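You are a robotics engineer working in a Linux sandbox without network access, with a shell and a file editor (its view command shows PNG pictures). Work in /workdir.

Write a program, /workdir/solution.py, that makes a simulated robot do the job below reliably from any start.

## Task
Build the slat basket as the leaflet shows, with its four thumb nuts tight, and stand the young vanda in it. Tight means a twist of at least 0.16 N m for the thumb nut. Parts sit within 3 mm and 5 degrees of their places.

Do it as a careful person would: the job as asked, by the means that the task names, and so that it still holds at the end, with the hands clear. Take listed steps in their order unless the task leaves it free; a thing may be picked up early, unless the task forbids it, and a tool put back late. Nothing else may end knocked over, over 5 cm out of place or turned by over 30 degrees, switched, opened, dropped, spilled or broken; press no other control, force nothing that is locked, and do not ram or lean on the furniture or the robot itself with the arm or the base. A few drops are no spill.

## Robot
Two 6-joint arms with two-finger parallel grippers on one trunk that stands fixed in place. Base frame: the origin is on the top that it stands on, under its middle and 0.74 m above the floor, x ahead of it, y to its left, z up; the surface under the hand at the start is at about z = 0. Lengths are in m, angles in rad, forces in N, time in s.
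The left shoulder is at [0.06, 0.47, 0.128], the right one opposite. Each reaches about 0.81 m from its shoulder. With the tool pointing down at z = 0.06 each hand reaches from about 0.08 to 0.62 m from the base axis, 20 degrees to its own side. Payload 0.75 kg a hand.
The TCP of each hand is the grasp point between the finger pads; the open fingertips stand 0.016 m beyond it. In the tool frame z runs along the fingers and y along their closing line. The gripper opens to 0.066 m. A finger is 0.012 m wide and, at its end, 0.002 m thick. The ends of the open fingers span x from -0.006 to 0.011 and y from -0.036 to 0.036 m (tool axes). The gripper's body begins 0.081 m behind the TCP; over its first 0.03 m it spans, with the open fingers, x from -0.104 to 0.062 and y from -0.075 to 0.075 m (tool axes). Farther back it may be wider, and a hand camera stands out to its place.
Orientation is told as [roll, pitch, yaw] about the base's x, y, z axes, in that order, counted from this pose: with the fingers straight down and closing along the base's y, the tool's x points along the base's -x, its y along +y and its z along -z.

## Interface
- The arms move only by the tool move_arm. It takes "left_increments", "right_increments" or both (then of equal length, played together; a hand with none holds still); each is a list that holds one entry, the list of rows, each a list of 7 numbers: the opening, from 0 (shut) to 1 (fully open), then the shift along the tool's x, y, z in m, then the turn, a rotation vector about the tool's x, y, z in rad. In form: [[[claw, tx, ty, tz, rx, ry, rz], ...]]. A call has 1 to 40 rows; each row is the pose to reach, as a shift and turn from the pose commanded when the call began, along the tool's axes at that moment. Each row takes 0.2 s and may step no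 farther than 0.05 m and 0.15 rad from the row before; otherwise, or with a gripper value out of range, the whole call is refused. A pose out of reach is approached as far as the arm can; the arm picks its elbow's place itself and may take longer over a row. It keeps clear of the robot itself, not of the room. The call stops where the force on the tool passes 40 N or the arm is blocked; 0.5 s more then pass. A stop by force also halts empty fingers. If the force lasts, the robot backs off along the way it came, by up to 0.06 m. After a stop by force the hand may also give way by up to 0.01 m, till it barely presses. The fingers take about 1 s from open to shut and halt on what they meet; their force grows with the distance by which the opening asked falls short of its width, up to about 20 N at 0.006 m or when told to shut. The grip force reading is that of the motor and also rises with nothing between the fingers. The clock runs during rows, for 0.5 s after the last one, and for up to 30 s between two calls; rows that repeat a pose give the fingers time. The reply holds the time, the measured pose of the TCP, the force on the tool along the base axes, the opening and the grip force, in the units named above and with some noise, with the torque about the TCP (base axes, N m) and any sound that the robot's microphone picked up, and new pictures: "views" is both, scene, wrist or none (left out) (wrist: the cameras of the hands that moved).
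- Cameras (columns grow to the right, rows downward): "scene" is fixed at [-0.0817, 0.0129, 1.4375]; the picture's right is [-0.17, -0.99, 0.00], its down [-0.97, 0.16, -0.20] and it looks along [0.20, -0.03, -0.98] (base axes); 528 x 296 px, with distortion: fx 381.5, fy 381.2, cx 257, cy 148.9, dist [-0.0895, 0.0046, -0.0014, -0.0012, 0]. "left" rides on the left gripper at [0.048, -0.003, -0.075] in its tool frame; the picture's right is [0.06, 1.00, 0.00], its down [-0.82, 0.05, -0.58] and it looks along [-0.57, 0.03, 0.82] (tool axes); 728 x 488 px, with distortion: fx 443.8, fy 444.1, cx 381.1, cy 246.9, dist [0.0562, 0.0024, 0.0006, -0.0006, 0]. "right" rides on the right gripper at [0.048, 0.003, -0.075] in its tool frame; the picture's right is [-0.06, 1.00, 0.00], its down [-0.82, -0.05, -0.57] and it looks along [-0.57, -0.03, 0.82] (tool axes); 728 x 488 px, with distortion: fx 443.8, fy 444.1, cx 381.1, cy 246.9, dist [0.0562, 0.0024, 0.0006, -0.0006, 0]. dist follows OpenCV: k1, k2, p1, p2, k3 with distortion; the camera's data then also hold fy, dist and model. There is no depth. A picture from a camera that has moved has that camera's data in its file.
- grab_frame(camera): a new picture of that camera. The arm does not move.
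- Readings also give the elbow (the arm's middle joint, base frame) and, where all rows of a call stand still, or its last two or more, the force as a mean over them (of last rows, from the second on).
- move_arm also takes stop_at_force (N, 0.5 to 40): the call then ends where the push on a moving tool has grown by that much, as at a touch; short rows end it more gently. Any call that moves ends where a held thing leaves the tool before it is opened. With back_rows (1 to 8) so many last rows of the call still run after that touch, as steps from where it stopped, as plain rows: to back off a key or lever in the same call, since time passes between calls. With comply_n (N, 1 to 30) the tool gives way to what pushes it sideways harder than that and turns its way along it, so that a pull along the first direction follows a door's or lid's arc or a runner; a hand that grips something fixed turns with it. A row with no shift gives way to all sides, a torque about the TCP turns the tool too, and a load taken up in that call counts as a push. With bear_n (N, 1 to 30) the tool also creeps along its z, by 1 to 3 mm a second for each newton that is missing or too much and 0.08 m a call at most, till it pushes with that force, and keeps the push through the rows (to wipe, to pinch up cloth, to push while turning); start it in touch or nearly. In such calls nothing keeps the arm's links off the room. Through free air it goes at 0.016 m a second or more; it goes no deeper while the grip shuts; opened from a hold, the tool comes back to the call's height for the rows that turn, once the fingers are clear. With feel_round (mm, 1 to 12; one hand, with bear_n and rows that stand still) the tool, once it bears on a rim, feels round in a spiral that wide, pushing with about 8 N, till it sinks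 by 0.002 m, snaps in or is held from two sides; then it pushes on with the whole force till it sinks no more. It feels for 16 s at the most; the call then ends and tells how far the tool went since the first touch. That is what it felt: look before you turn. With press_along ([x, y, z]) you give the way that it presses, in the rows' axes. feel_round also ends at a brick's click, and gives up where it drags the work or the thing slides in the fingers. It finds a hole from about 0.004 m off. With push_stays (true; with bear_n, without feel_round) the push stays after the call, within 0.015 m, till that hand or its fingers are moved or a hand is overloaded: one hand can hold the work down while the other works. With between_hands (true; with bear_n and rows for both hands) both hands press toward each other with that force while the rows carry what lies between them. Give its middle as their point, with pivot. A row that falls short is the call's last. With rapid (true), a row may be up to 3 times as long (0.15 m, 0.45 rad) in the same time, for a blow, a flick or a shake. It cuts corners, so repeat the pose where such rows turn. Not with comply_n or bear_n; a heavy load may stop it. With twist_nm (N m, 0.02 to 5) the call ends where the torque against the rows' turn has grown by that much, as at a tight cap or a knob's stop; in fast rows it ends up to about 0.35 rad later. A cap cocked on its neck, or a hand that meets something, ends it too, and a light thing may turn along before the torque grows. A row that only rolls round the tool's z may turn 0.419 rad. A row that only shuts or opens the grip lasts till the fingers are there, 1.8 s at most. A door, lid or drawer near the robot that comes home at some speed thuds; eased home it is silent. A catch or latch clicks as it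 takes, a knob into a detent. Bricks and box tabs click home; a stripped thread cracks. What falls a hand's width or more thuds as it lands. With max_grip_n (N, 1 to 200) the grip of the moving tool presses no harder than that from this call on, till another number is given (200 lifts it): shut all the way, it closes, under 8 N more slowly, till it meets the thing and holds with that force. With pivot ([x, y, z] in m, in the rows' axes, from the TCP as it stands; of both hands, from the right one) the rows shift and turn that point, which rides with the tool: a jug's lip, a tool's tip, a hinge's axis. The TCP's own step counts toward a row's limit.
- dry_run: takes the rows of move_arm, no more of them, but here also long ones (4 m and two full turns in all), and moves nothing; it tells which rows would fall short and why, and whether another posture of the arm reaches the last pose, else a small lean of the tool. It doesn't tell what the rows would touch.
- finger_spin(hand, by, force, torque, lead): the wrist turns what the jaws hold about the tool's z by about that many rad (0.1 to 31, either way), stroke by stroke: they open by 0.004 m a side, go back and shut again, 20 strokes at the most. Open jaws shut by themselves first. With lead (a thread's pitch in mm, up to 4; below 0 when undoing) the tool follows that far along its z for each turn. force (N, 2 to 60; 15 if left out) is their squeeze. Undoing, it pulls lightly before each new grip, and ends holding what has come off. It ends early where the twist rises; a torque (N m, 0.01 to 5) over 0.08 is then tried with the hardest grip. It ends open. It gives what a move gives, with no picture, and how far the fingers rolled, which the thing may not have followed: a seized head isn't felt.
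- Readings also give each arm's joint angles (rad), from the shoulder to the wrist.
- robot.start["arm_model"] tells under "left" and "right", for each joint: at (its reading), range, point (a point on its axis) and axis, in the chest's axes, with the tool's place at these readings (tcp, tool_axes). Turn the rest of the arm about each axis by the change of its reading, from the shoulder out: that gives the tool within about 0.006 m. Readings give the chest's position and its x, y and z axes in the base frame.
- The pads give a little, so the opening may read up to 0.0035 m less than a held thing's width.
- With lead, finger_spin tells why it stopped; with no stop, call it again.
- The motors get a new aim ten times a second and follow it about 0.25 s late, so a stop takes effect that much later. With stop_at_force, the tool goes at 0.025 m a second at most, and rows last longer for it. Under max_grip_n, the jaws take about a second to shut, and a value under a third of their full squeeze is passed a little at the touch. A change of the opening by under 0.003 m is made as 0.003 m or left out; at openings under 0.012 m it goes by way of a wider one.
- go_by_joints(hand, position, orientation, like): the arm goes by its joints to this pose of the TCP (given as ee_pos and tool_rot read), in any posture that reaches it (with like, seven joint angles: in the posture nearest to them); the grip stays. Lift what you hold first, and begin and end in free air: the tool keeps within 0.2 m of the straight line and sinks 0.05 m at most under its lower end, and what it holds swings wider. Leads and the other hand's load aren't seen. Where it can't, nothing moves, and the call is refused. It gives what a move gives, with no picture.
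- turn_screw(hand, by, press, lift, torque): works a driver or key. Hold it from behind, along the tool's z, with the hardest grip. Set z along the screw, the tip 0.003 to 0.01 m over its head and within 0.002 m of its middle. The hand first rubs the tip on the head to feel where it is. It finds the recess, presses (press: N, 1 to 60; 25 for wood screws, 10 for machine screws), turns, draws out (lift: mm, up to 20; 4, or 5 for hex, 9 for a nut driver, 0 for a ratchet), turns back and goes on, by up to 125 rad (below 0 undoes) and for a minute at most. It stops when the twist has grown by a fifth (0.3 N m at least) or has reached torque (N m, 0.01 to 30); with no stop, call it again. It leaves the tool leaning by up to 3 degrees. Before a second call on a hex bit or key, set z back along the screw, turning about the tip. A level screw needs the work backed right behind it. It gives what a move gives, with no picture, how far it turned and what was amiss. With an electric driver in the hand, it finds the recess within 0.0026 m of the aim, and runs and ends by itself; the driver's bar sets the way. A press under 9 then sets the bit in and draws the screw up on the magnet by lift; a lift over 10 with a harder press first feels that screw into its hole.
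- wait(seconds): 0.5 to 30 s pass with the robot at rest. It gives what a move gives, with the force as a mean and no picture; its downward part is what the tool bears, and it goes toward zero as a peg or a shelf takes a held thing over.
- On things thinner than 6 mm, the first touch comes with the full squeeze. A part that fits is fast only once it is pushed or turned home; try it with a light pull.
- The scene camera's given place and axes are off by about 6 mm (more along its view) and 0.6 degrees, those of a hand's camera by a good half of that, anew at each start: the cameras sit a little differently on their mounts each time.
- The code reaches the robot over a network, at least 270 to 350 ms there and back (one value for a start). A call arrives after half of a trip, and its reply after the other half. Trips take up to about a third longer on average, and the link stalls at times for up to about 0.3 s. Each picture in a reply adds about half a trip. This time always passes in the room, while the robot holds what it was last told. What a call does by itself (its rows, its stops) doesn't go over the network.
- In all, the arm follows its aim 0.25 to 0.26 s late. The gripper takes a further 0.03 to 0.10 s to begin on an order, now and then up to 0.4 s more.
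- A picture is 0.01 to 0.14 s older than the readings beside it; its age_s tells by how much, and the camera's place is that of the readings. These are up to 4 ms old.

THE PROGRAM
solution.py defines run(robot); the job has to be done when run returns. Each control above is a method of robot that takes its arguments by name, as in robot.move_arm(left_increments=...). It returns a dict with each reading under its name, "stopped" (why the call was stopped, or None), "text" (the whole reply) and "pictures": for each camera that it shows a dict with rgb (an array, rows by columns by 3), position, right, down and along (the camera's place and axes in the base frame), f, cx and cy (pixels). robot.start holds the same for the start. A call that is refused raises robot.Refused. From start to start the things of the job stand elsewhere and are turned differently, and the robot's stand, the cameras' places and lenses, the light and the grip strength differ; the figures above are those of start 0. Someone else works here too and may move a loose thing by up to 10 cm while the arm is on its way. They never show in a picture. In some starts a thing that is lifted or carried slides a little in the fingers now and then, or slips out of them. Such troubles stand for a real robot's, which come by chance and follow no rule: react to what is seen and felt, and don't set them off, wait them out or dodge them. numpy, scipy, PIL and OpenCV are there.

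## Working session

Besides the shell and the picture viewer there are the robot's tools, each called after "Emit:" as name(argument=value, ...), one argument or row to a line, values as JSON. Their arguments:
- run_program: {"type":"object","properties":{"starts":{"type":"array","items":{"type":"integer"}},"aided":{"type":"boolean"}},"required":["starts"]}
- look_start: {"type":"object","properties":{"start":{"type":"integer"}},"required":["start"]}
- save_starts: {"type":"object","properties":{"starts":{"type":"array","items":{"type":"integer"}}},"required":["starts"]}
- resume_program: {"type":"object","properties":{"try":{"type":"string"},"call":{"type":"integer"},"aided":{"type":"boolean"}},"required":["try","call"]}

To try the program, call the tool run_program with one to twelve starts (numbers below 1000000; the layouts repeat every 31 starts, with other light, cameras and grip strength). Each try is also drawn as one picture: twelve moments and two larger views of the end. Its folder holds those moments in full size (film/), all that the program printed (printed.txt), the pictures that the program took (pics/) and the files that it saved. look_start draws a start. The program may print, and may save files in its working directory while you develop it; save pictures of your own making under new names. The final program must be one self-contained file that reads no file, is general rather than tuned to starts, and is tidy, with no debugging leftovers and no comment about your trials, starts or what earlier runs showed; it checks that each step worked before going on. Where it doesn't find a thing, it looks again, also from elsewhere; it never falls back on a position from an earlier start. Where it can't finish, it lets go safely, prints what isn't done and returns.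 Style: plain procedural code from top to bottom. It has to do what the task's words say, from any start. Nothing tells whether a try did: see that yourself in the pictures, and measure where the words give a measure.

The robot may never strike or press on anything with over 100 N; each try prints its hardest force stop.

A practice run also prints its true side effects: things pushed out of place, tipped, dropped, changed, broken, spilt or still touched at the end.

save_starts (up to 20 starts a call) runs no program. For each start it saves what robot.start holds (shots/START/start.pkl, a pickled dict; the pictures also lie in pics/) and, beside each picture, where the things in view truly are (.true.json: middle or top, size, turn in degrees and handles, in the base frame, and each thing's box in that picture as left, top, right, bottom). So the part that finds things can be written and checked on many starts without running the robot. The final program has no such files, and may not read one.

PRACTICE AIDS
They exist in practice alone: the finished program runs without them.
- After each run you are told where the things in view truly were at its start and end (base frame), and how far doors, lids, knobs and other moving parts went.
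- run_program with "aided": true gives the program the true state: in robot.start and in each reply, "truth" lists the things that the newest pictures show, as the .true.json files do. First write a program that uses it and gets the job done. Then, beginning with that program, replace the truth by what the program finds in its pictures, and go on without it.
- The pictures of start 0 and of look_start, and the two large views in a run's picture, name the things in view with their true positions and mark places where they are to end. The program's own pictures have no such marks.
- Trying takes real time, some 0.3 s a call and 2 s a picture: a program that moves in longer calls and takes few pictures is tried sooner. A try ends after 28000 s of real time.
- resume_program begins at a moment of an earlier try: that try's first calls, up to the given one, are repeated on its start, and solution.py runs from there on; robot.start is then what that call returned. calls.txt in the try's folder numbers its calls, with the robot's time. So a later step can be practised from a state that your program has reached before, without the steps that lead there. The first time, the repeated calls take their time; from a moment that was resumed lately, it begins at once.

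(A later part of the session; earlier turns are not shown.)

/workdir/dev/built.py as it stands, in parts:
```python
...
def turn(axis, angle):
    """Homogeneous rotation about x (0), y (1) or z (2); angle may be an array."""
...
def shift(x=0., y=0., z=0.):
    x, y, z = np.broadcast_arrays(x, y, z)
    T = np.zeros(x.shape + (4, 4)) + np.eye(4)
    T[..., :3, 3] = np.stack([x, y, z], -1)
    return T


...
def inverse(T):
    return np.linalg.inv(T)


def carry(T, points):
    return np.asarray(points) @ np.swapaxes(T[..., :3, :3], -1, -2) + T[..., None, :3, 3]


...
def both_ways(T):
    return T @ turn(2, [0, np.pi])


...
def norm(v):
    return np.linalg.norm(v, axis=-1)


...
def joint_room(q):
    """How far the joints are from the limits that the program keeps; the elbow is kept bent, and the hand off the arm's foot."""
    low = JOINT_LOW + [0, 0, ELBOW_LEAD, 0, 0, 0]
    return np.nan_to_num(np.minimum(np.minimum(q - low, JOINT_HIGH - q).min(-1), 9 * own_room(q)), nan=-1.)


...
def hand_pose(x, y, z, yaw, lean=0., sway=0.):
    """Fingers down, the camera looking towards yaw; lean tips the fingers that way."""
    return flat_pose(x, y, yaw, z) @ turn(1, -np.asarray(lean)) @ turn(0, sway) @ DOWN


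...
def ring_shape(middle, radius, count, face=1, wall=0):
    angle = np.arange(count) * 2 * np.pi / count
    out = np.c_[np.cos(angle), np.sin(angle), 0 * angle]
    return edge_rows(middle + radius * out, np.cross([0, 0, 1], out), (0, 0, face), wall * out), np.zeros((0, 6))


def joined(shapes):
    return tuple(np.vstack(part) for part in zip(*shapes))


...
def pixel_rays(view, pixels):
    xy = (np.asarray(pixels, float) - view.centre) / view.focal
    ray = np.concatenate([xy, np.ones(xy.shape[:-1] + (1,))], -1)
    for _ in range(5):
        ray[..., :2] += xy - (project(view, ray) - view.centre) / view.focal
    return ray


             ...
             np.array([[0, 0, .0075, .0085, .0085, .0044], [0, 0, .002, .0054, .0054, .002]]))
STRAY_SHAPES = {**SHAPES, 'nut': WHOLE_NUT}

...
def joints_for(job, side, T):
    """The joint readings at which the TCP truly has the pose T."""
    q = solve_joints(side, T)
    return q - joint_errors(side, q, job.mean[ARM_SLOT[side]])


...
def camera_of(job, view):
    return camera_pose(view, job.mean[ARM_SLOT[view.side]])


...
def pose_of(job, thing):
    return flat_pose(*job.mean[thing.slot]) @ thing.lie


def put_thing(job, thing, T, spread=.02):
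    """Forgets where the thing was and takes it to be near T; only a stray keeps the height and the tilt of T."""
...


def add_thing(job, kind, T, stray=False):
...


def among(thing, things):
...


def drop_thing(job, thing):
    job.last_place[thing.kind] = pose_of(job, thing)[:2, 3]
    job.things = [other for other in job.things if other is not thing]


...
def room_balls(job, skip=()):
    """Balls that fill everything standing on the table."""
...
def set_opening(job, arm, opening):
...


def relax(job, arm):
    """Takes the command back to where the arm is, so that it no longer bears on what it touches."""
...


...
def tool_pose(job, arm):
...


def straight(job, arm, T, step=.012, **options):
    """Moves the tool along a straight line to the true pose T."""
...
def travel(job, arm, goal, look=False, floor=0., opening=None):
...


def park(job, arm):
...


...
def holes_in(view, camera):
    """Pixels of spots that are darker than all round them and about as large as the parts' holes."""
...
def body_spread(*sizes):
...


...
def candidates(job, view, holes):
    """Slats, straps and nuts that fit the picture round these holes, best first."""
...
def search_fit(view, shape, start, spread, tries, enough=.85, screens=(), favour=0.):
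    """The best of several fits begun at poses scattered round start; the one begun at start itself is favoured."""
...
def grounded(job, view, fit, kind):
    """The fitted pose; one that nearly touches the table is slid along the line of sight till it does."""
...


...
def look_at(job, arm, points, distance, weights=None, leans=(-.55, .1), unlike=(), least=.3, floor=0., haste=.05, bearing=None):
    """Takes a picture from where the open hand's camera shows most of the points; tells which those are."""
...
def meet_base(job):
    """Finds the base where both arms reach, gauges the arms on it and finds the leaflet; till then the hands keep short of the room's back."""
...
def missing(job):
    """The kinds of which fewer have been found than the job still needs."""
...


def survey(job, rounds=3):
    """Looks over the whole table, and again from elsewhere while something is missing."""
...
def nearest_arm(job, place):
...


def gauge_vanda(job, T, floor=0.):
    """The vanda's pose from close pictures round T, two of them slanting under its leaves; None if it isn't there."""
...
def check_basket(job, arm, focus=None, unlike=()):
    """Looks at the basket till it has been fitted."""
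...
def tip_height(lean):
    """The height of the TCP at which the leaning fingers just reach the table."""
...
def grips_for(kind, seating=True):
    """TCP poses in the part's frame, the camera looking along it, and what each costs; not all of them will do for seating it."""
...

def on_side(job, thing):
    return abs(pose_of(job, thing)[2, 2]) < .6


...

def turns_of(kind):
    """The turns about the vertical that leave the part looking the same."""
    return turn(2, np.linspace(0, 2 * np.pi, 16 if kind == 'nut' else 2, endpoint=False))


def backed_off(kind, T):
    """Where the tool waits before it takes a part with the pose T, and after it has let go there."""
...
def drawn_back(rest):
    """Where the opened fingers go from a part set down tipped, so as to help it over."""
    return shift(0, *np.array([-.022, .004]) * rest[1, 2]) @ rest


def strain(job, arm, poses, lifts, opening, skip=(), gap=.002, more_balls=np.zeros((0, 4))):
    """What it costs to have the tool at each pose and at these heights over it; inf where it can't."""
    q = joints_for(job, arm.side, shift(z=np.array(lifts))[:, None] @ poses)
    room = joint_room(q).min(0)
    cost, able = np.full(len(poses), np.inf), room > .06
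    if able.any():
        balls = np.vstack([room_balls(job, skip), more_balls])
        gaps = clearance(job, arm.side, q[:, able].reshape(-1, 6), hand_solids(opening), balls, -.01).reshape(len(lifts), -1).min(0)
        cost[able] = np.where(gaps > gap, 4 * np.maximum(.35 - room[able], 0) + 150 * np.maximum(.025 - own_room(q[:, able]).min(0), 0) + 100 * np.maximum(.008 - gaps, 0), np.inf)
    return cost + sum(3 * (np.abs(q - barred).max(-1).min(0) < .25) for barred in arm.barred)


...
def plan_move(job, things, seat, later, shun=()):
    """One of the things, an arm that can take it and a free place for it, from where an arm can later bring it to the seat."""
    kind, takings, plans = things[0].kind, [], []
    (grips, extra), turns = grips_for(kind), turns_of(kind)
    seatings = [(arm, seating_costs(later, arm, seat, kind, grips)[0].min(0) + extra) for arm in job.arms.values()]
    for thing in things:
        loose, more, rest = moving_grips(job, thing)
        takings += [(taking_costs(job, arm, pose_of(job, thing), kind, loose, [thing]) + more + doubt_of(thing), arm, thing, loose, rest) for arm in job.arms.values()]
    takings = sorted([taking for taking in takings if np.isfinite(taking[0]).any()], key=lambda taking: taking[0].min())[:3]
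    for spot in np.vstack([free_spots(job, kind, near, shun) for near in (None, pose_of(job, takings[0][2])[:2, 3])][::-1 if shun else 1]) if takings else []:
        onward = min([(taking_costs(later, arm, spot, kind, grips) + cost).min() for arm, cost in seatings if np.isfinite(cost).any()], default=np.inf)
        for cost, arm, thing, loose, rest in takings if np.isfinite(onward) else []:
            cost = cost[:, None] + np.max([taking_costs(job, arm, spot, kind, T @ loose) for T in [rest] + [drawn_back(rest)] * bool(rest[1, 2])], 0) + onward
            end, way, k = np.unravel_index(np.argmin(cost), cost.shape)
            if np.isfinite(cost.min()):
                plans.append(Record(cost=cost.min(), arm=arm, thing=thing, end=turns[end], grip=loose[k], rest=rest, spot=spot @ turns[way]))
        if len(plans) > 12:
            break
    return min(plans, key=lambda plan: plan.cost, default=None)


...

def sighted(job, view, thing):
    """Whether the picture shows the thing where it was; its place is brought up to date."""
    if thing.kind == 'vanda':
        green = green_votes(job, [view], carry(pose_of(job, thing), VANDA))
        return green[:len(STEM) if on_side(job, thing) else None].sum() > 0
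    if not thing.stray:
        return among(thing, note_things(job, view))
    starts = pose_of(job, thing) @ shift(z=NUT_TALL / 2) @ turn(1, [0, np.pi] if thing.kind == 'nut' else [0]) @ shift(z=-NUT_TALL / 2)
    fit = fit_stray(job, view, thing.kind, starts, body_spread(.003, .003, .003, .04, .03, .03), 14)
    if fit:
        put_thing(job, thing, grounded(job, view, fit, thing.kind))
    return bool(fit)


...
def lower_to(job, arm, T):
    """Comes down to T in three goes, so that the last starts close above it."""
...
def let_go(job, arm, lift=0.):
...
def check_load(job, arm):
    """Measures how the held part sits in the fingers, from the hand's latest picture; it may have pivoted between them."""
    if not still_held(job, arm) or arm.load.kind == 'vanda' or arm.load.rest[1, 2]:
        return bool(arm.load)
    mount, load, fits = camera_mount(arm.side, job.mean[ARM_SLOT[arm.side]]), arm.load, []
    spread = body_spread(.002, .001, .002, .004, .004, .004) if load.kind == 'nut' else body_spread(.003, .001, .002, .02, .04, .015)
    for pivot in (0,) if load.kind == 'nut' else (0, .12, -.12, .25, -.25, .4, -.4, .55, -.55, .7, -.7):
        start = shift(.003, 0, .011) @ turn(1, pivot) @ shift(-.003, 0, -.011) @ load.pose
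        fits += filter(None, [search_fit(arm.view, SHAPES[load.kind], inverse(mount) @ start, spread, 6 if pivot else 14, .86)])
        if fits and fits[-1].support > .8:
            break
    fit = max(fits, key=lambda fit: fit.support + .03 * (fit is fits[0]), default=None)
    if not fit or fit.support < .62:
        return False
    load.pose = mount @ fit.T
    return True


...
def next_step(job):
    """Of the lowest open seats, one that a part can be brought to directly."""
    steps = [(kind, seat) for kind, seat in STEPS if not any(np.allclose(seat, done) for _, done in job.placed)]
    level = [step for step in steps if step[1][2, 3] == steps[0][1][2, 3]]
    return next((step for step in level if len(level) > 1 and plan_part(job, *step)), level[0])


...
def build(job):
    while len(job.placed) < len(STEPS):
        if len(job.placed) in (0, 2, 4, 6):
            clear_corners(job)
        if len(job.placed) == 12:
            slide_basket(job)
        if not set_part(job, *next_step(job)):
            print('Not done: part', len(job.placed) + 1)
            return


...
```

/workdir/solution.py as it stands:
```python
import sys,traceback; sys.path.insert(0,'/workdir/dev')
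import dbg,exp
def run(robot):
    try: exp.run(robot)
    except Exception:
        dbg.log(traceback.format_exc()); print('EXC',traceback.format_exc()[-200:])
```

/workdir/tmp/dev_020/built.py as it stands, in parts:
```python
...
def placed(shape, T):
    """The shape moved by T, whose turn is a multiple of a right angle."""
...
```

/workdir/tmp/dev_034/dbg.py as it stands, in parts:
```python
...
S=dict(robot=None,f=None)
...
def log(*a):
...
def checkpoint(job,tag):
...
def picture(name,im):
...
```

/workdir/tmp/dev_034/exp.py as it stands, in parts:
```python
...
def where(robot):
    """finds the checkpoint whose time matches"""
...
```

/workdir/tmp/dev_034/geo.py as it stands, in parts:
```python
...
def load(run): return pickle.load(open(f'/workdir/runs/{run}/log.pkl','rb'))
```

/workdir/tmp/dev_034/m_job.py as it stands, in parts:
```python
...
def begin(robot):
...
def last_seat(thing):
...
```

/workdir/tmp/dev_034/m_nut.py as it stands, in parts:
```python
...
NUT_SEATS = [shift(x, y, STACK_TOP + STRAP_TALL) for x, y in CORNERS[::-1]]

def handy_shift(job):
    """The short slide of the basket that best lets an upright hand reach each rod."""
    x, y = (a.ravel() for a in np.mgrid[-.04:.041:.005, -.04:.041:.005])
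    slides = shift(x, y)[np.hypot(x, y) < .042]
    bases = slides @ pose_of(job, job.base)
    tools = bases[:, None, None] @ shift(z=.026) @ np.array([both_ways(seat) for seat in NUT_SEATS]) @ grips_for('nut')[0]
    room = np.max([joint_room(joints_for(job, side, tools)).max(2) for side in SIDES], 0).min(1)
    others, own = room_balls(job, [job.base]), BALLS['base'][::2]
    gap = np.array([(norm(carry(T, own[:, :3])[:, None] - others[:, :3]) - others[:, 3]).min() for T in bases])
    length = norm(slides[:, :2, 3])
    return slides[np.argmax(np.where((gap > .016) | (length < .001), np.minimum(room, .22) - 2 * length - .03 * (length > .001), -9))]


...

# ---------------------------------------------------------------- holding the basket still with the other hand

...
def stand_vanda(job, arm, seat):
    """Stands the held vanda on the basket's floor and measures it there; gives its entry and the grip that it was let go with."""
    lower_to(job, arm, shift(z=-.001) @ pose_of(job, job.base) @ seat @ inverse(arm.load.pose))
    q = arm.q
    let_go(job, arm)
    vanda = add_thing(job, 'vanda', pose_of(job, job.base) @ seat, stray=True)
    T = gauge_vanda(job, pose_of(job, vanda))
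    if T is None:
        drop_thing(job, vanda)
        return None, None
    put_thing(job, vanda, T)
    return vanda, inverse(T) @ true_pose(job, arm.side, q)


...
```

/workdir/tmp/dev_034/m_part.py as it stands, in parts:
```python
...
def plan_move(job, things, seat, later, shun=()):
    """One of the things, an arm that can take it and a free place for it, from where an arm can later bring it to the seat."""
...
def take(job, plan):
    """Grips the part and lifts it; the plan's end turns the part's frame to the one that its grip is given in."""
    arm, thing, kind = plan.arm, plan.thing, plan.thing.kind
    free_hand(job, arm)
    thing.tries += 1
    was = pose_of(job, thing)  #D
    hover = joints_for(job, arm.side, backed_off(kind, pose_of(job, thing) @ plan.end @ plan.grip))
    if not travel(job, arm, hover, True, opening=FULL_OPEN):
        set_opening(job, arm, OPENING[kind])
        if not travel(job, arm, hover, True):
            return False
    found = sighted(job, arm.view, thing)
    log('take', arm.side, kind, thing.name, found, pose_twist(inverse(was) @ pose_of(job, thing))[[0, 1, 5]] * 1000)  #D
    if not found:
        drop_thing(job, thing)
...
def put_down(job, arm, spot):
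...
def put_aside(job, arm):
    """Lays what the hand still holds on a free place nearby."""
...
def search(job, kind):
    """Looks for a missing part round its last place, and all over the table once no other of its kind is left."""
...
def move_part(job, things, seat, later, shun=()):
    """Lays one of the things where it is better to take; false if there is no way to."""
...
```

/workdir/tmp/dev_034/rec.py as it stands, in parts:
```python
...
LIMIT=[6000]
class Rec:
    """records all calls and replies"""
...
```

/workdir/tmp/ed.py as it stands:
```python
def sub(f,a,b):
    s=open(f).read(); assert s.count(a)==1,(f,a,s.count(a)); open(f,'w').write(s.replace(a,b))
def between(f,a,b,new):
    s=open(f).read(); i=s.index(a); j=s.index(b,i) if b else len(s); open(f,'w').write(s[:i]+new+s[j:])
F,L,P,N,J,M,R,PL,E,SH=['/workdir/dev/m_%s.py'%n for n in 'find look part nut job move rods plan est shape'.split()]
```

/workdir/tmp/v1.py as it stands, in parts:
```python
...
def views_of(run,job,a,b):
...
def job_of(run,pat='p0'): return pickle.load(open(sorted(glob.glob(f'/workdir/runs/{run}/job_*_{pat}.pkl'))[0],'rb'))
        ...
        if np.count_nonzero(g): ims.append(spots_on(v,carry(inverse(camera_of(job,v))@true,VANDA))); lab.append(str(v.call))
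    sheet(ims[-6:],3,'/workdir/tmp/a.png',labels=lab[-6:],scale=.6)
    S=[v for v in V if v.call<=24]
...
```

```bash
cd /workdir && cat > tmp/e7.py <<'E'
import sys; sys.path.insert(0,'/workdir/tmp')
from ed import *
import re
s=open(P).read().replace('on_side(','toppled('); open(P,'w').write(s)
sub(SH,"STRAY_SHAPES = {","""NUT_DISC = .0075       # the height of the middle of a nut's knurled disc
BORES = [joined([ring_shape((0, 0, rim), .0113, 32), ring_shape((0, 0, NUT_TALL), bore, 32)]) for rim, bore in ((NUT_TALL, .0025), (.009, .0037))]
STRAY_SHAPES = {""")
between(P,"def toppled(","def turns_of",'''def toppled(job, thing):
    return pose_of(job, thing)[2, 2] < .6


def tilted_nut(angle):
    """The pose of a nut that touches the table, tilted that far from upright."""
    T = turn(1, angle) @ shift(z=-NUT_DISC)
    return shift(z=-carry(T, WHOLE_NUT[0][:, :3])[:, 2].min()) @ T


def moving_grips(job, thing):
    """Grips for moving a part on the table, their costs, and the pose over its new place in which it is let go.
    A toppled one is set down on an edge, tipped so far that it falls the rest of the way: a nut from its head to its rim, and from there to its foot."""
    if not toppled(job, thing):
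        return *grips_for(thing.kind, False), np.eye(4)
    if thing.kind == 'vanda':
        yaw, lean = (a.ravel() for a in np.meshgrid(np.arange(16) * np.pi / 16, [-1.2, -1.05, -.9, .9, 1.05, 1.2]))
        return hand_pose(0., 0., .075, yaw, lean) @ shift(x=-.002), np.abs(lean), np.eye(4)
    if thing.kind == 'nut':
        tilt, depth, rest = (np.pi, .0015, 1.77) if pose_of(job, thing)[2, 2] < -.6 else (np.pi / 2, .0035, .35)
        grips = hand_pose(0., 0., NUT_DISC, 0., tilt - np.array([.7, .62, .54, .46])) @ shift(-.0035, 0, depth - FINGERTIP)
        sway = ((pose_of(job, thing) @ turns_of('nut'))[:, None] @ grips)[..., 2, 1]
        return grips, 40 * sway ** 2, tilted_nut(rest)
    wide, tall = HALF_SECTION[thing.kind]
    offset, yaw, lean = (a.ravel() for a in np.meshgrid([-.046, .046] + [-.02, .02] * (thing.kind != 'strap'), [0, np.pi], [0, -.15, .15, -.3, .3]))
    grips = shift(z=tall) @ turn(0, np.pi / 2) @ turn(2, yaw) @ hand_pose(offset, 0., .008 - wide + tip_height(lean), 0., lean)
    return grips, 4 * np.abs(lean) + 15 * np.abs(offset + .02), shift(y=wide) @ turn(0, -.75) @ shift(y=-wide)


''')
sub(P,'''    """Where the opened fingers go from a part set down tipped, so as to help it over."""
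    return shift(0, *np.array([-.022, .004]) * rest[1, 2]) @ rest
''','''    """Where the opened fingers go from a bar set down tipped, so as to help it over."""
    return shift(0, *np.array([-.022, .004]) * rest[1, 2]) @ rest


def stops_at(rest):
    """Where a grip has to be within reach at a part's new place: as it is let go, as the fingers draw back, and as a nut is taken from its rim."""
    return [rest] + [drawn_back(rest)] * bool(rest[1, 2]) + [shift(z=.005) @ tilted_nut(np.pi)] * bool(rest[2, 2] < 0)
''')
sub(P,"for T in [rest] + [drawn_back(rest)] * bool(rest[1, 2])]","for T in stops_at(rest)]")
sub(P,'''def sighted(job, view, thing):''','''def upside_down(job, view, nut):
    """Whether the picture shows the nut lying with the wide end of its bore up; then it is entered so."""
    flat = shift(*carry(pose_of(job, nut), [[0, 0, NUT_TALL / 2]])[0]) @ shift(z=-NUT_TALL / 2)
    narrow, wide = [search_fit(view, shape, inverse(camera_of(job, view)) @ flat, body_spread(.003, .003, .002, .01, .01, .01), 8) for shape in BORES]
    log('bore', narrow and narrow.support, wide and wide.support)  #D
    if not narrow or not wide or wide.support < max(narrow.support + .05, .8):
        return False
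    nut.stray, wide.T = True, wide.T @ shift(z=NUT_TALL) @ turn(1, np.pi)
    wide.points = WHOLE_NUT[0][:, :3]
    put_thing(job, nut, grounded(job, view, wide, 'nut'))
    return True


def sighted(job, view, thing):''')
sub(P,'''    if not thing.stray:
        return among(''','''    if thing.kind == 'nut' and upside_down(job, view, thing):
        return True
    if not thing.stray:
        return among(''')
sub(P,"turn(1, [0, np.pi] if thing.kind == 'nut' else [0])","turn(1, [0, np.pi] if thing.kind == 'nut' and toppled(job, thing) else [0])")
sub(P,"    was = pose_of(job, thing)  #D\n    hover = joints_for(job, arm.side, backed_off(kind, pose_of(job, thing) @ plan.end @ plan.grip))",
      "    was = pose_of(job, thing)\n    hover = joints_for(job, arm.side, backed_off(kind, was @ plan.end @ plan.grip))")
sub(P,'''        drop_thing(job, thing)
        return False
    T, arm.opening''','''        drop_thing(job, thing)
    if not found or pose_of(job, thing)[:3, 2] @ was[:3, 2] < .8:
        return False
    T, arm.opening''')
sub(P,"if kind != 'vanda' and toppled(job, thing) else","if plan.rest[1, 2] else")
sub(P,"arm.load.kind == 'vanda' or arm.load.rest[1, 2]:","arm.load.kind == 'vanda' or arm.load.rest[2, 2] < 1:")
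sub(P,'''    let_go(job, arm)
    spot = gauge_vanda(job, spot) if kind == 'vanda' else spot
    if known and spot is not None:
        add_thing(job, kind, spot, stray=kind == 'vanda').seen = 2''','''    on_rim = arm.load.rest[2, 2] < 0
    let_go(job, arm)
    spot = gauge_vanda(job, spot) if kind == 'vanda' else spot @ tilted_nut(np.pi / 2) if on_rim else spot
    if known and spot is not None:
        add_thing(job, kind, spot, stray=kind == 'vanda' or on_rim).seen = 2''')
between(N,"def handy_shift","# ---------------------------------------------------------------- holding",'''def handy_shift(job, gain):
    """The short slide of the basket that best lets an upright hand work at each rod that lacks a nut; none unless it gains that much room in the joints."""
    x, y = (a.ravel() for a in np.mgrid[-.05:.051:.005, -.05:.051:.005])
    slides = shift(x, y)[(norm(np.c_[x, y] + (pose_of(job, job.base) - job.room)[:2, 3]) < .042) | (np.hypot(x, y) < .001)]
    bases, seats = slides @ pose_of(job, job.base), [seat for seat in NUT_SEATS if not is_taken(job, seat)]
    grips = np.vstack([shift(z=z) @ turn(2, np.linspace(-STROKE, STROKE, 7)) @ grips_for('nut')[0] for z in (0, .026)])
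    tools = bases[:, None, None, None] @ np.array([both_ways(seat) for seat in seats])[:, :, None] @ grips
    room = np.max([joint_room(joints_for(job, side, tools)).min(3).max(2) for side in SIDES], 0).min(1)
    others, own = room_balls(job, [job.base]), BALLS['base'][::2]
    gap = np.array([(norm(carry(T, own[:, :3])[:, None] - others[:, :3]) - others[:, 3]).min() for T in bases])
    length = norm(slides[:, :2, 3])
    score = np.where(length < .001, np.where(room > gain, 9, room), np.where(gap > .016, np.minimum(room, .28) - 2 * length - .01, -9))
    log('rod room', room[length < .001], room[np.argmax(score)])  #D
    return slides[np.argmax(score), :2, 3]


def is_taken(job, seat):
    return any(np.allclose(seat, done) for _, done in job.placed)


def draw_basket(job, way):
    """Draws the basket along by one of its top slats, aiming a little farther since the arm gives."""
    slide, (grips, extra), plans = shift(*way * (1 + .005 / norm(way))), grips_for('pale', False), []
    for arm in job.arms.values():
        for seat in np.vstack([both_ways(seat) for _, seat in job.placed[8:12]]):
            poses = pose_of(job, job.base) @ seat @ grips
            cost = strain(job, arm, poses, (0, HOVER), .029) + strain(job, arm, slide @ poses, (0, HOVER), .029, [job.base]) + extra
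            plans.append((cost.min() - 100 * seat[2, 3], arm, seat @ grips[np.argmin(cost)]))
    cost, arm, grip = min(plans, key=lambda plan: plan[0])
    if not np.isfinite(cost) or not check_basket(job, arm):
        return False
    if not travel(job, arm, joints_for(job, arm.side, shift(z=HOVER) @ pose_of(job, job.base) @ grip), opening=.029):
        return False
    if lower_to(job, arm, pose_of(job, job.base) @ grip):
        set_opening(job, arm, 0.)
        before = tool_pose(job, arm)
        if arm.width > .012:
            straight(job, arm, slide @ before, .004, free=False)
            put_thing(job, job.base, shift(*(tool_pose(job, arm) - before)[:2, 3]) @ pose_of(job, job.base), .002)
            relax(job, arm)
    set_opening(job, arm, OPENING['pale'])
    straight(job, arm, shift(z=HOVER) @ tool_pose(job, arm), .02)
    return check_basket(job, arm)


def slide_basket(job, need):
    """Moves the basket till the joints keep that much room at each rod."""
    for _ in range(3):
        way = handy_shift(job, need)
        log('slide', way * 1000, job.mean[job.base.slot] * 1000)  #D
        if norm(way) < .001 or not draw_basket(job, way):
            return


''')
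sub(N,"def handy_shift(job, gain):\n    \"\"\"The short slide of the basket that best lets an upright hand work at each rod that lacks a nut; none unless it gains that much room in the joints.",
 "def handy_shift(job, need):\n    \"\"\"The short slide of the basket that best lets an upright hand work at each rod that lacks a nut; none if the joints have the room they need.")
sub(N,"np.where(room > gain, 9","np.where(room > need, 9")
sub(J,"if not any(np.allclose(seat, done) for _, done in job.placed)]","if not is_taken(job, seat)]")
sub(J,'''        if len(job.placed) == 12:
            slide_basket(job)
''','''        if len(job.placed) in (12, 14, 15, 16, 17):
            slide_basket(job, .2 if len(job.placed) == 12 else .08)
''')
E
python3 tmp/e7.py && cat > tmp/u5.py <<'E'
import sys,glob,time; sys.path.insert(0,'/workdir/tmp')
from v1 import *
import m_nut
np.set_printoptions(precision=3,suppress=True,linewidth=170)
out=[]
m_nut.log=lambda *a: out.append(a[1:])
for d in sorted(glob.glob('runs/034_start*'))+sorted(glob.glob('runs/029_start*')):
  run=d[5:]; row=[]
  for pat in ('p12','p14','p17'):
    try: job=job_of(run,pat)
    except IndexError: continue
    t=time.time(); w=handy_shift(job,.2 if pat=='p12' else .08); row.append(f'{pat} {w*1000} {out[-1][0][0]:.2f}->{out[-1][1]:.2f}')
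  print(run,*row,'%.1f'%(time.time()-t))
E
timeout 500 python3 tmp/u5.py
```

```text
034_start58 p12 [-15. -15.] -0.11->0.29 p14 [0. 0.] 0.19->0.19 p17 [0. 0.] 0.61->0.61 0.2
034_start59 p12 [0. 0.] 0.63->0.63 p14 [0. 0.] 0.64->0.64 p17 [0. 0.] 0.84->0.84 0.2
034_start60 p12 [0. 0.] 0.45->0.45 p14 [0. 0.] 0.45->0.45 p17 [0. 0.] 0.73->0.73 0.2
034_start61 p12 [0. 0.] 0.62->0.62 p14 [0. 0.] 0.62->0.62 p17 [0. 0.] 0.72->0.72 0.2
034_start67 p12 [-30. -30.] -1.00->0.28 p14 [0. 0.] 0.15->0.15 p17 [0. 0.] 0.80->0.80 0.2
034_start68 p12 [-5. 10.] 0.13->0.30 p14 [0. 0.] 0.16->0.16 p17 [0. 0.] 0.80->0.80 0.2
034_start69 p12 [-20. -40.] -1.00->0.28 p14 [0. 0.] 0.17->0.17 p17 [0. 0.] 0.74->0.74 0.2
034_start75 p12 [0. 0.] 0.55->0.55 p14 [0. 0.] 0.55->0.55 p17 [0. 0.] 0.71->0.71 0.2
034_start83 p12 [ -5. -15.] 0.02->0.28 p14 [ -5. -15.] 0.03->0.28 p17 [ -5. -15.] 0.02->0.28 0.2
034_start85 p12 [-15. -15.] -0.16->0.29 p14 [0. 0.] 0.16->0.16 p17 [0. 0.] 0.61->0.61 0.2
034_start87 p12 [-15. -10.] 0.01->0.29 p14 [ -5. -15.] 0.04->0.28 p17 [0. 0.] 0.61->0.61 0.2
034_start88 p12 [-30. -30.] -1.00->0.28 p14 [0. 0.] 0.13->0.13 p17 [0. 0.] 0.76->0.76 0.2
029_start44 p12 [0. 0.] 0.59->0.59 p14 [0. 0.] 0.60->0.60 0.3
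029_start45 p12 [-20. -15.] -1.00->0.28 p14 [0. 0.] 0.12->0.12 p17 [0. 0.] 0.61->0.61 0.2
029_start46 p12 [-25. -20.] -1.00->0.29 p14 [0. 0.] 0.20->0.20 p17 [0. 0.] 0.79->0.79 0.2
029_start47 p12 [-15. -35.] -1.00->0.28 p14 [0. 0.] 0.16->0.16 p17 [0. 0.] 0.78->0.78 0.2
029_start48 p12 [-15. -20.] -1.00->0.28 p14 [0. 0.] 0.14->0.14 p17 [0. 0.] 0.58->0.58 0.2
029_start49 p12 [-20.  20.] -1.00->0.30 p14 [0. 0.] 0.14->0.14 p17 [0. 0.] 0.65->0.65 0.2
029_start50 p12 [-15. -15.] -0.09->0.29 p14 [0. 0.] 0.22->0.22 p17 [0. 0.] 0.64->0.64 0.2
029_start51 p12 [-15. -10.] 0.01->0.29 p14 [-10. -10.] 0.05->0.28 p17 [0. 0.] 0.62->0.62 0.2
029_start52 0.2
029_start53 p12 [-15. -20.] -1.00->0.29 p14 [0. 0.] 0.22->0.22 p17 [0. 0.] 0.61->0.61 0.2
029_start54 0.2
029_start55 0.2
```

```bash
cd /workdir && cp dev/lab.py tmp/lab_033.py && cat > dev/lab.py <<'E'
from m_job import *
import dbg,exp,m_nut,m_move,m_part,m_job,rec
from rec import Rec
def truth(job,place,r=.1):
    T=job.robot.last.get('truth') or []
    return [(np.array(t['centre'])*1000,t['yaw'],t['tilt']) for t in T if 'nut' in t['name'] and norm(np.array(t['centre'][:2])-place)<r]
real=m_part.moving_grips
def backwards(job,thing):
    if thing.kind!='nut': return real(job,thing)
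    T=pose_of(job,thing)
    tilt,depth,rest=(0,.0035,-1.42) if T[2,2]>.6 else (-np.pi/2,.0035,-np.pi+.2)
    grips=hand_pose(0.,0.,NUT_DISC,0.,tilt-np.array([.7,.62,.54]))@shift(-.0035,0,depth-FINGERTIP)
    sway=((T@turns_of('nut'))[:,None]@grips)[...,2,1]
    return grips,40*sway**2,tilted_nut(rest)
def tip(job,nut):
    m_part.moving_grips=backwards; stops=m_part.stops_at; m_part.stops_at=lambda rest:[rest]+[shift(z=.005)@tilted_nut(0.)]*bool(abs(rest[2,2])<.5)
    plan=plan_move(job,[nut],last_seat(nut),job)
    m_part.moving_grips=real; m_part.stops_at=stops
    if not plan or not take(job,plan):
        log('TIP FAILED',bool(plan)); [put_aside(job,a) for a in job.arms.values()]; return None
    put_down(job,plan.arm,plan.spot); drop_thing(job,job.things[-1]); return plan.spot
def peek(job,T,tag):
    arm=nearest_arm(job,T[:3,3]); look_at(job,arm,carry(T,BALLS['nut'][:,:3]),.2); picture(tag,arm.view.rgb); log(tag,T[:2,3]*1000,truth(job,T[:2,3],.05))
def run(robot):
    rec.LIMIT[0]=1100
    robot=Rec(robot); dbg.S['robot']=robot
    job=begin(robot)
    if not meet_base(job): log('NO BASE'); return
    survey(job); checkpoint(job,'p0')
    for trial in range(2):
        nuts=sorted([t for t in job.things if t.kind=='nut'],key=lambda t:-t.seen)
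        others=lambda: [t for t in job.things if t.kind=='nut' and not among(t,nuts)]
        for nut in nuts:
            spot=tip(job,nut)
            if spot is not None: break
        else: break
        if trial==0:
            spot=tip(job,add_thing(job,'nut',spot@tilted_nut(-np.pi/2),stray=True))
            if spot is None: continue
        peek(job,spot,'TOPPLED'); job.last_place['nut']=spot[:2,3]
        for k in range(6):
            if 'nut' in missing(job): search(job,'nut')
            if not others(): continue
            t=others()[0]; log('NUT NOW',pose_of(job,t)[:3,2:].T*1000,t.stray)
            if not toppled(job,t) and k>0 and t.seen>1 and job.righted: break
            job.righted=toppled(job,t)
            move_part(job,[t],last_seat(t),job)
            for arm in job.arms.values(): put_aside(job,arm)
        if others(): peek(job,pose_of(job,others()[0]),'RIGHTED')
    for arm in job.arms.values(): put_aside(job,arm); park(job,arm)
E
cat > tmp/u6.py <<'E'
import sys,glob,time; sys.path.insert(0,'/workdir/tmp')
from v1 import *
import m_part,lab
np.set_printoptions(precision=3,suppress=True,linewidth=170)
m_part.picture=lambda *a:None
run='034_start75'; job=job_of(run,'p17'); V={v.call:v for v in views_of(run,job,515,532)}
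for k,p in ((517,(.18,0.02)),(531,None)):
    v=V[k]; cam=camera_of(job,v); f=[f for k,f in candidates(job,v,holes_in(v,cam)) if k=='nut'][0]
    n=add_thing(job,'nut',cam@f.T); print(k,upside_down(job,v,n),pose_of(job,n)[:3,2:].T, sighted(job,v,n),pose_of(job,n)[:3,2:].T)
for run in ('034_start75','034_start83','034_start59','034_start69'):
  for pat in ('p0','p17'):
    job=job_of(run,pat); n=[t for t in job.things if t.kind=='nut'][0]; T=pose_of(job,n); n.stray=True
    for lie in (np.pi,np.pi/2,-np.pi/2):
        put_thing(job,n,T@tilted_nut(lie)); t=time.time(); p=plan_move(job,[n],last_seat(n),job)
        print(run,pat,T[:2,3],round(lie,1),p and (p.arm.side,round(p.cost,2),p.spot[:2,3],(pose_of(job,n)@p.end@p.grip)[:3,2],(pose_of(job,n)@p.end@p.grip)[2,3].round(4),(p.spot@p.rest@p.grip)[:3,2],(p.spot@p.rest@p.grip)[2,3].round(4)),'%.1fs'%(time.time()-t))
E
timeout 500 python3 tmp/u6.py 2>&1 | sed 's/np.float64//g; s/array//g'
```

```text
bore 1.00 0.66
bore 1.00 0.66
517 False [[0.    0.    1.   ]
 [0.18  0.019 0.   ]] True [[0.    0.    1.   ]
 [0.18  0.019 0.   ]]
bore 0.70 1.00
bore 0.70 1.00
531 True [[-0.004  0.001 -1.   ]
 [ 0.227 -0.04   0.012]] True [[-0.004  0.001 -1.   ]
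 [ 0.227 -0.04   0.012]]
034_start75 p0 [0.141 0.36 ] 3.1 ('left', (2.32), ([0.3 , 0.04]), ([-0.235,  0.6  , -0.765]), (0.0133), ([-0.575, -0.238, -0.783]), (0.0255)) 1.0s
034_start75 p0 [0.141 0.36 ] 1.6 None 0.0s
034_start75 p0 [0.141 0.36 ] -1.6 None 0.0s
034_start75 p17 [0.141 0.36 ] 3.1 ('left', (1.24), ([ 0.18, -0.02]), ([-0.232,  0.601, -0.765]), (0.0133), ([ 0.575,  0.238, -0.783]), (0.0255)) 0.7s
034_start75 p17 [0.141 0.36 ] 1.6 ('left', (24.22), ([0.18, 0.02]), ([-0.429,  0.644, -0.634]), (0.0181), ([-0.689,  0.   , -0.724]), (0.021)) 0.3s
034_start75 p17 [0.141 0.36 ] -1.6 None 0.0s
034_start83 p0 [ 0.38  -0.114] 3.1 ('right', (0.0), ([ 0.22, -0.06]), ([ 0.444, -0.005, -0.896]), (0.0159), ([-0.559,  0.559, -0.612]), (0.0236)) 1.5s
034_start83 p0 [ 0.38  -0.114] 1.6 ('right', (0.58), ([0.1 , 0.04]), ([-0.444,  0.005, -0.896]), (0.0209), ([-0.488,  0.488, -0.724]), (0.021)) 0.4s
034_start83 p0 [ 0.38  -0.114] -1.6 ('right', (0.0), ([0.1 , 0.04]), ([ 0.444, -0.005, -0.896]), (0.0209), ([-0.488,  0.488, -0.724]), (0.021)) 0.4s
034_start83 p17 [ 0.38  -0.114] 3.1 ('right', (0.22), ([ 0.16, -0.04]), ([-0.518,  0.264, -0.814]), (0.0143), ([ 0.483, -0.483, -0.731]), (0.025)) 1.7s
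034_start83 p17 [ 0.38  -0.114] 1.6 ('right', (5.92), ([0.1 , 0.02]), ([-0.416,  0.377, -0.828]), (0.0202), ([-0.488,  0.488, -0.724]), (0.021)) 0.4s
034_start83 p17 [ 0.38  -0.114] -1.6 None 0.0s
034_start59 p0 [ 0.185 -0.158] 3.1 ('right', (0.09), ([0.22, 0.  ]), ([ 0.514, -0.002, -0.858]), (0.0151), ([ 0.739,  0.   , -0.674]), (0.0243)) 0.8s
034_start59 p0 [ 0.185 -0.158] 1.6 None 0.0s
034_start59 p0 [ 0.185 -0.158] -1.6 ('right', (0.0), ([0.2, 0. ]), ([ 0.644, -0.002, -0.765]), (0.0186), ([ 0.498,  0.   , -0.867]), (0.0221)) 0.3s
034_start59 p17 [ 0.185 -0.158] 3.1 ('left', (0.0), ([0.2 , 0.02]), ([ 0.369, -0.449, -0.814]), (0.0143), ([ 0.631,  0.261, -0.731]), (0.025)) 1.6s
034_start59 p17 [ 0.185 -0.158] 1.6 None 0.0s
034_start59 p17 [ 0.185 -0.158] -1.6 ('right', (0.0), ([0.22, 0.02]), ([ 0.641, -0.062, -0.765]), (0.0186), ([ 0.498,  0.   , -0.867]), (0.0221)) 0.4s
034_start69 p0 [ 0.468 -0.107] 3.1 ('right', (0.25), ([ 0.1 , -0.08]), ([-0.192,  0.477, -0.858]), (0.0151), ([ 0.523,  0.523, -0.674]), (0.0243)) 0.9s
034_start69 p0 [ 0.468 -0.107] 1.6 None 0.0s
034_start69 p0 [ 0.468 -0.107] -1.6 None 0.0s
034_start69 p17 [ 0.149 -0.04 ] 3.1 ('left', (0.0), ([0.14, 0.02]), ([-0.308, -0.32 , -0.896]), (0.0159), ([-0.559, -0.559, -0.612]), (0.0236)) 1.3s
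034_start69 p17 [ 0.149 -0.04 ] 1.6 None 0.0s
034_start69 p17 [ 0.149 -0.04 ] -1.6 None 0.0s
```

```bash
cd /workdir && cat > tmp/e8.py <<'E'
import sys; sys.path.insert(0,'/workdir/tmp')
from ed import *
between(P,"    if thing.kind == 'nut':\n        tilt, depth","    grips = shift(z=tall) @ turn(0",'''    if pose_of(job, thing)[2, 2] < -.6:
        lean = np.array([.7, .62, .54, .46])
        return hand_pose(0., 0., NUT_DISC, 0., np.pi - lean) @ shift(-.0035, 0, .0015 - FINGERTIP), -lean, tilted_nut(1.77)
    wide, tall = HALF_SECTION[thing.kind]
    offsets = {'nut': [.0015], 'strap': [-.046, .046]}.get(thing.kind, [-.02, .02, -.046, .046])
    offset, yaw, lean = (a.ravel() for a in np.meshgrid(offsets, [0, np.pi], [0, -.15, .15, -.3, .3]))
''')
between(P,"def stops_at","def strain","")
sub(P,"for T in stops_at(rest)]","for T in [rest] + [drawn_back(rest)] * bool(rest[1, 2])]")
sub(P,"from a bar set down tipped","from a part set down tipped")
sub(P,"A toppled one is set down on an edge, tipped so far that it falls the rest of the way: a nut from its head to its rim, and from there to its foot.",
"One on its side is set down on an edge, tipped so far that it falls onto its foot; a nut that is upside down is first stood on its rim.")
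s=open('/workdir/dev/lab.py').read()
s=s.replace("; stops=m_part.stops_at; m_part.stops_at=lambda rest:[rest]+[shift(z=.005)@tilted_nut(0.)]*bool(abs(rest[2,2])<.5)","").replace("; m_part.stops_at=stops","")
s=s.replace("    plan=plan_move(job,[nut],last_seat(nut),job)\n","""    for _ in range(5):
        plan=plan_move(job,[nut],last_seat(nut),job)
        if not plan or toppled(job,nut) or np.isfinite(strain(job,plan.arm,plan.spot@shift(z=.005)@tilted_nut(0.)@plan.grip[None],(0,HOVER),.036))[0]: break
""")
open('/workdir/dev/lab.py','w').write(s)
E
python3 tmp/e8.py; timeout 500 python3 tmp/u6.py 2>&1 | sed 's/np.float64//g; s/array//g' | tail -24 | cut -c1-110; cp tmp/labsol.py solution.py; cat solution.py
```

```text
034_start75 p0 [0.141 0.36 ] 3.1 ('left', (1.36), ([ 0.1 , -0.02]), ([-0.235,  0.6  , -0.765]), (0.0133), ([-0
034_start75 p0 [0.141 0.36 ] 1.6 None 0.0s
034_start75 p0 [0.141 0.36 ] -1.6 None 0.0s
034_start75 p17 [0.141 0.36 ] 3.1 ('left', (0.54), ([0.18, 0.  ]), ([-0.232,  0.601, -0.765]), (0.0133), ([ 0.
034_start75 p17 [0.141 0.36 ] 1.6 None 0.0s
034_start75 p17 [0.141 0.36 ] -1.6 None 0.0s
034_start83 p0 [ 0.38  -0.114] 3.1 ('right', (-0.46), ([0.1 , 0.02]), ([ 0.444, -0.005, -0.896]), (0.0159), ([
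034_start83 p0 [ 0.38  -0.114] 1.6 ('right', (0.69), ([0.24, 0.02]), ([-0., -0., -1.]), (0.0248), ([ 0.732, -0
034_start83 p0 [ 0.38  -0.114] -1.6 ('right', (0.69), ([0.24, 0.02]), ([ 0.004,  0.383, -0.924]), (0.0232), ([
034_start83 p17 [ 0.38  -0.114] 3.1 ('right', (-0.7), ([0.1 , 0.02]), ([-0.418,  0.49 , -0.765]), (0.0133), ([
034_start83 p17 [ 0.38  -0.114] 1.6 ('right', (0.74), ([ 0.1 , -0.04]), ([-0., -0., -1.]), (0.0248), ([-0.517,
034_start83 p17 [ 0.38  -0.114] -1.6 ('right', (0.71), ([ 0.22, -0.02]), ([ 0.,  0., -1.]), (0.0248), ([ 0.676
034_start59 p0 [ 0.185 -0.158] 3.1 ('right', (-0.7), ([0.12, 0.  ]), ([ 0.644, -0.002, -0.765]), (0.0133), ([-
034_start59 p0 [ 0.185 -0.158] 1.6 ('right', (0.69), ([0.2, 0. ]), ([-0.001, -0.383, -0.924]), (0.0232), ([ 0.
034_start59 p0 [ 0.185 -0.158] -1.6 ('right', (0.69), ([0.2, 0. ]), ([-0.001, -0.383, -0.924]), (0.0232), ([ 0
034_start59 p17 [ 0.185 -0.158] 3.1 ('right', (-0.7), ([ 0.16, -0.04]), ([ 0.616,  0.188, -0.765]), (0.0133), 
034_start59 p17 [ 0.185 -0.158] 1.6 None 0.0s
034_start59 p17 [ 0.185 -0.158] -1.6 None 0.0s
034_start69 p0 [ 0.468 -0.107] 3.1 ('right', (-0.35), ([ 0.1 , -0.06]), ([-0.217,  0.539, -0.814]), (0.0143), 
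034_start69 p0 [ 0.468 -0.107] 1.6 ('right', (1.56), ([ 0.24, -0.04]), ([ 0.008,  0.805, -0.593]), (0.0227), (
034_start69 p0 [ 0.468 -0.107] -1.6 ('right', (1.2), ([ 0.1 , -0.08]), ([ 0.007,  0.707, -0.707]), (0.0219), (
034_start69 p17 [ 0.149 -0.04 ] 3.1 ('left', (-0.62), ([0.1 , 0.02]), ([-0.403, -0.418, -0.814]), (0.0143), ([
034_start69 p17 [ 0.149 -0.04 ] 1.6 ('left', (0.69), ([0.2, 0. ]), ([ 0., -0., -1.]), (0.0248), ([ 0.676, -0.2
034_start69 p17 [ 0.149 -0.04 ] -1.6 ('left', (0.69), ([0.2 , 0.02]), ([-0.,  0., -1.]), (0.0248), ([-0.28 , -
import sys,traceback; sys.path.insert(0,'/workdir/dev')
import dbg,lab
def run(robot):
    try: lab.run(robot)
    except Exception:
        dbg.log(traceback.format_exc()); print('EXC',traceback.format_exc()[-200:])
```

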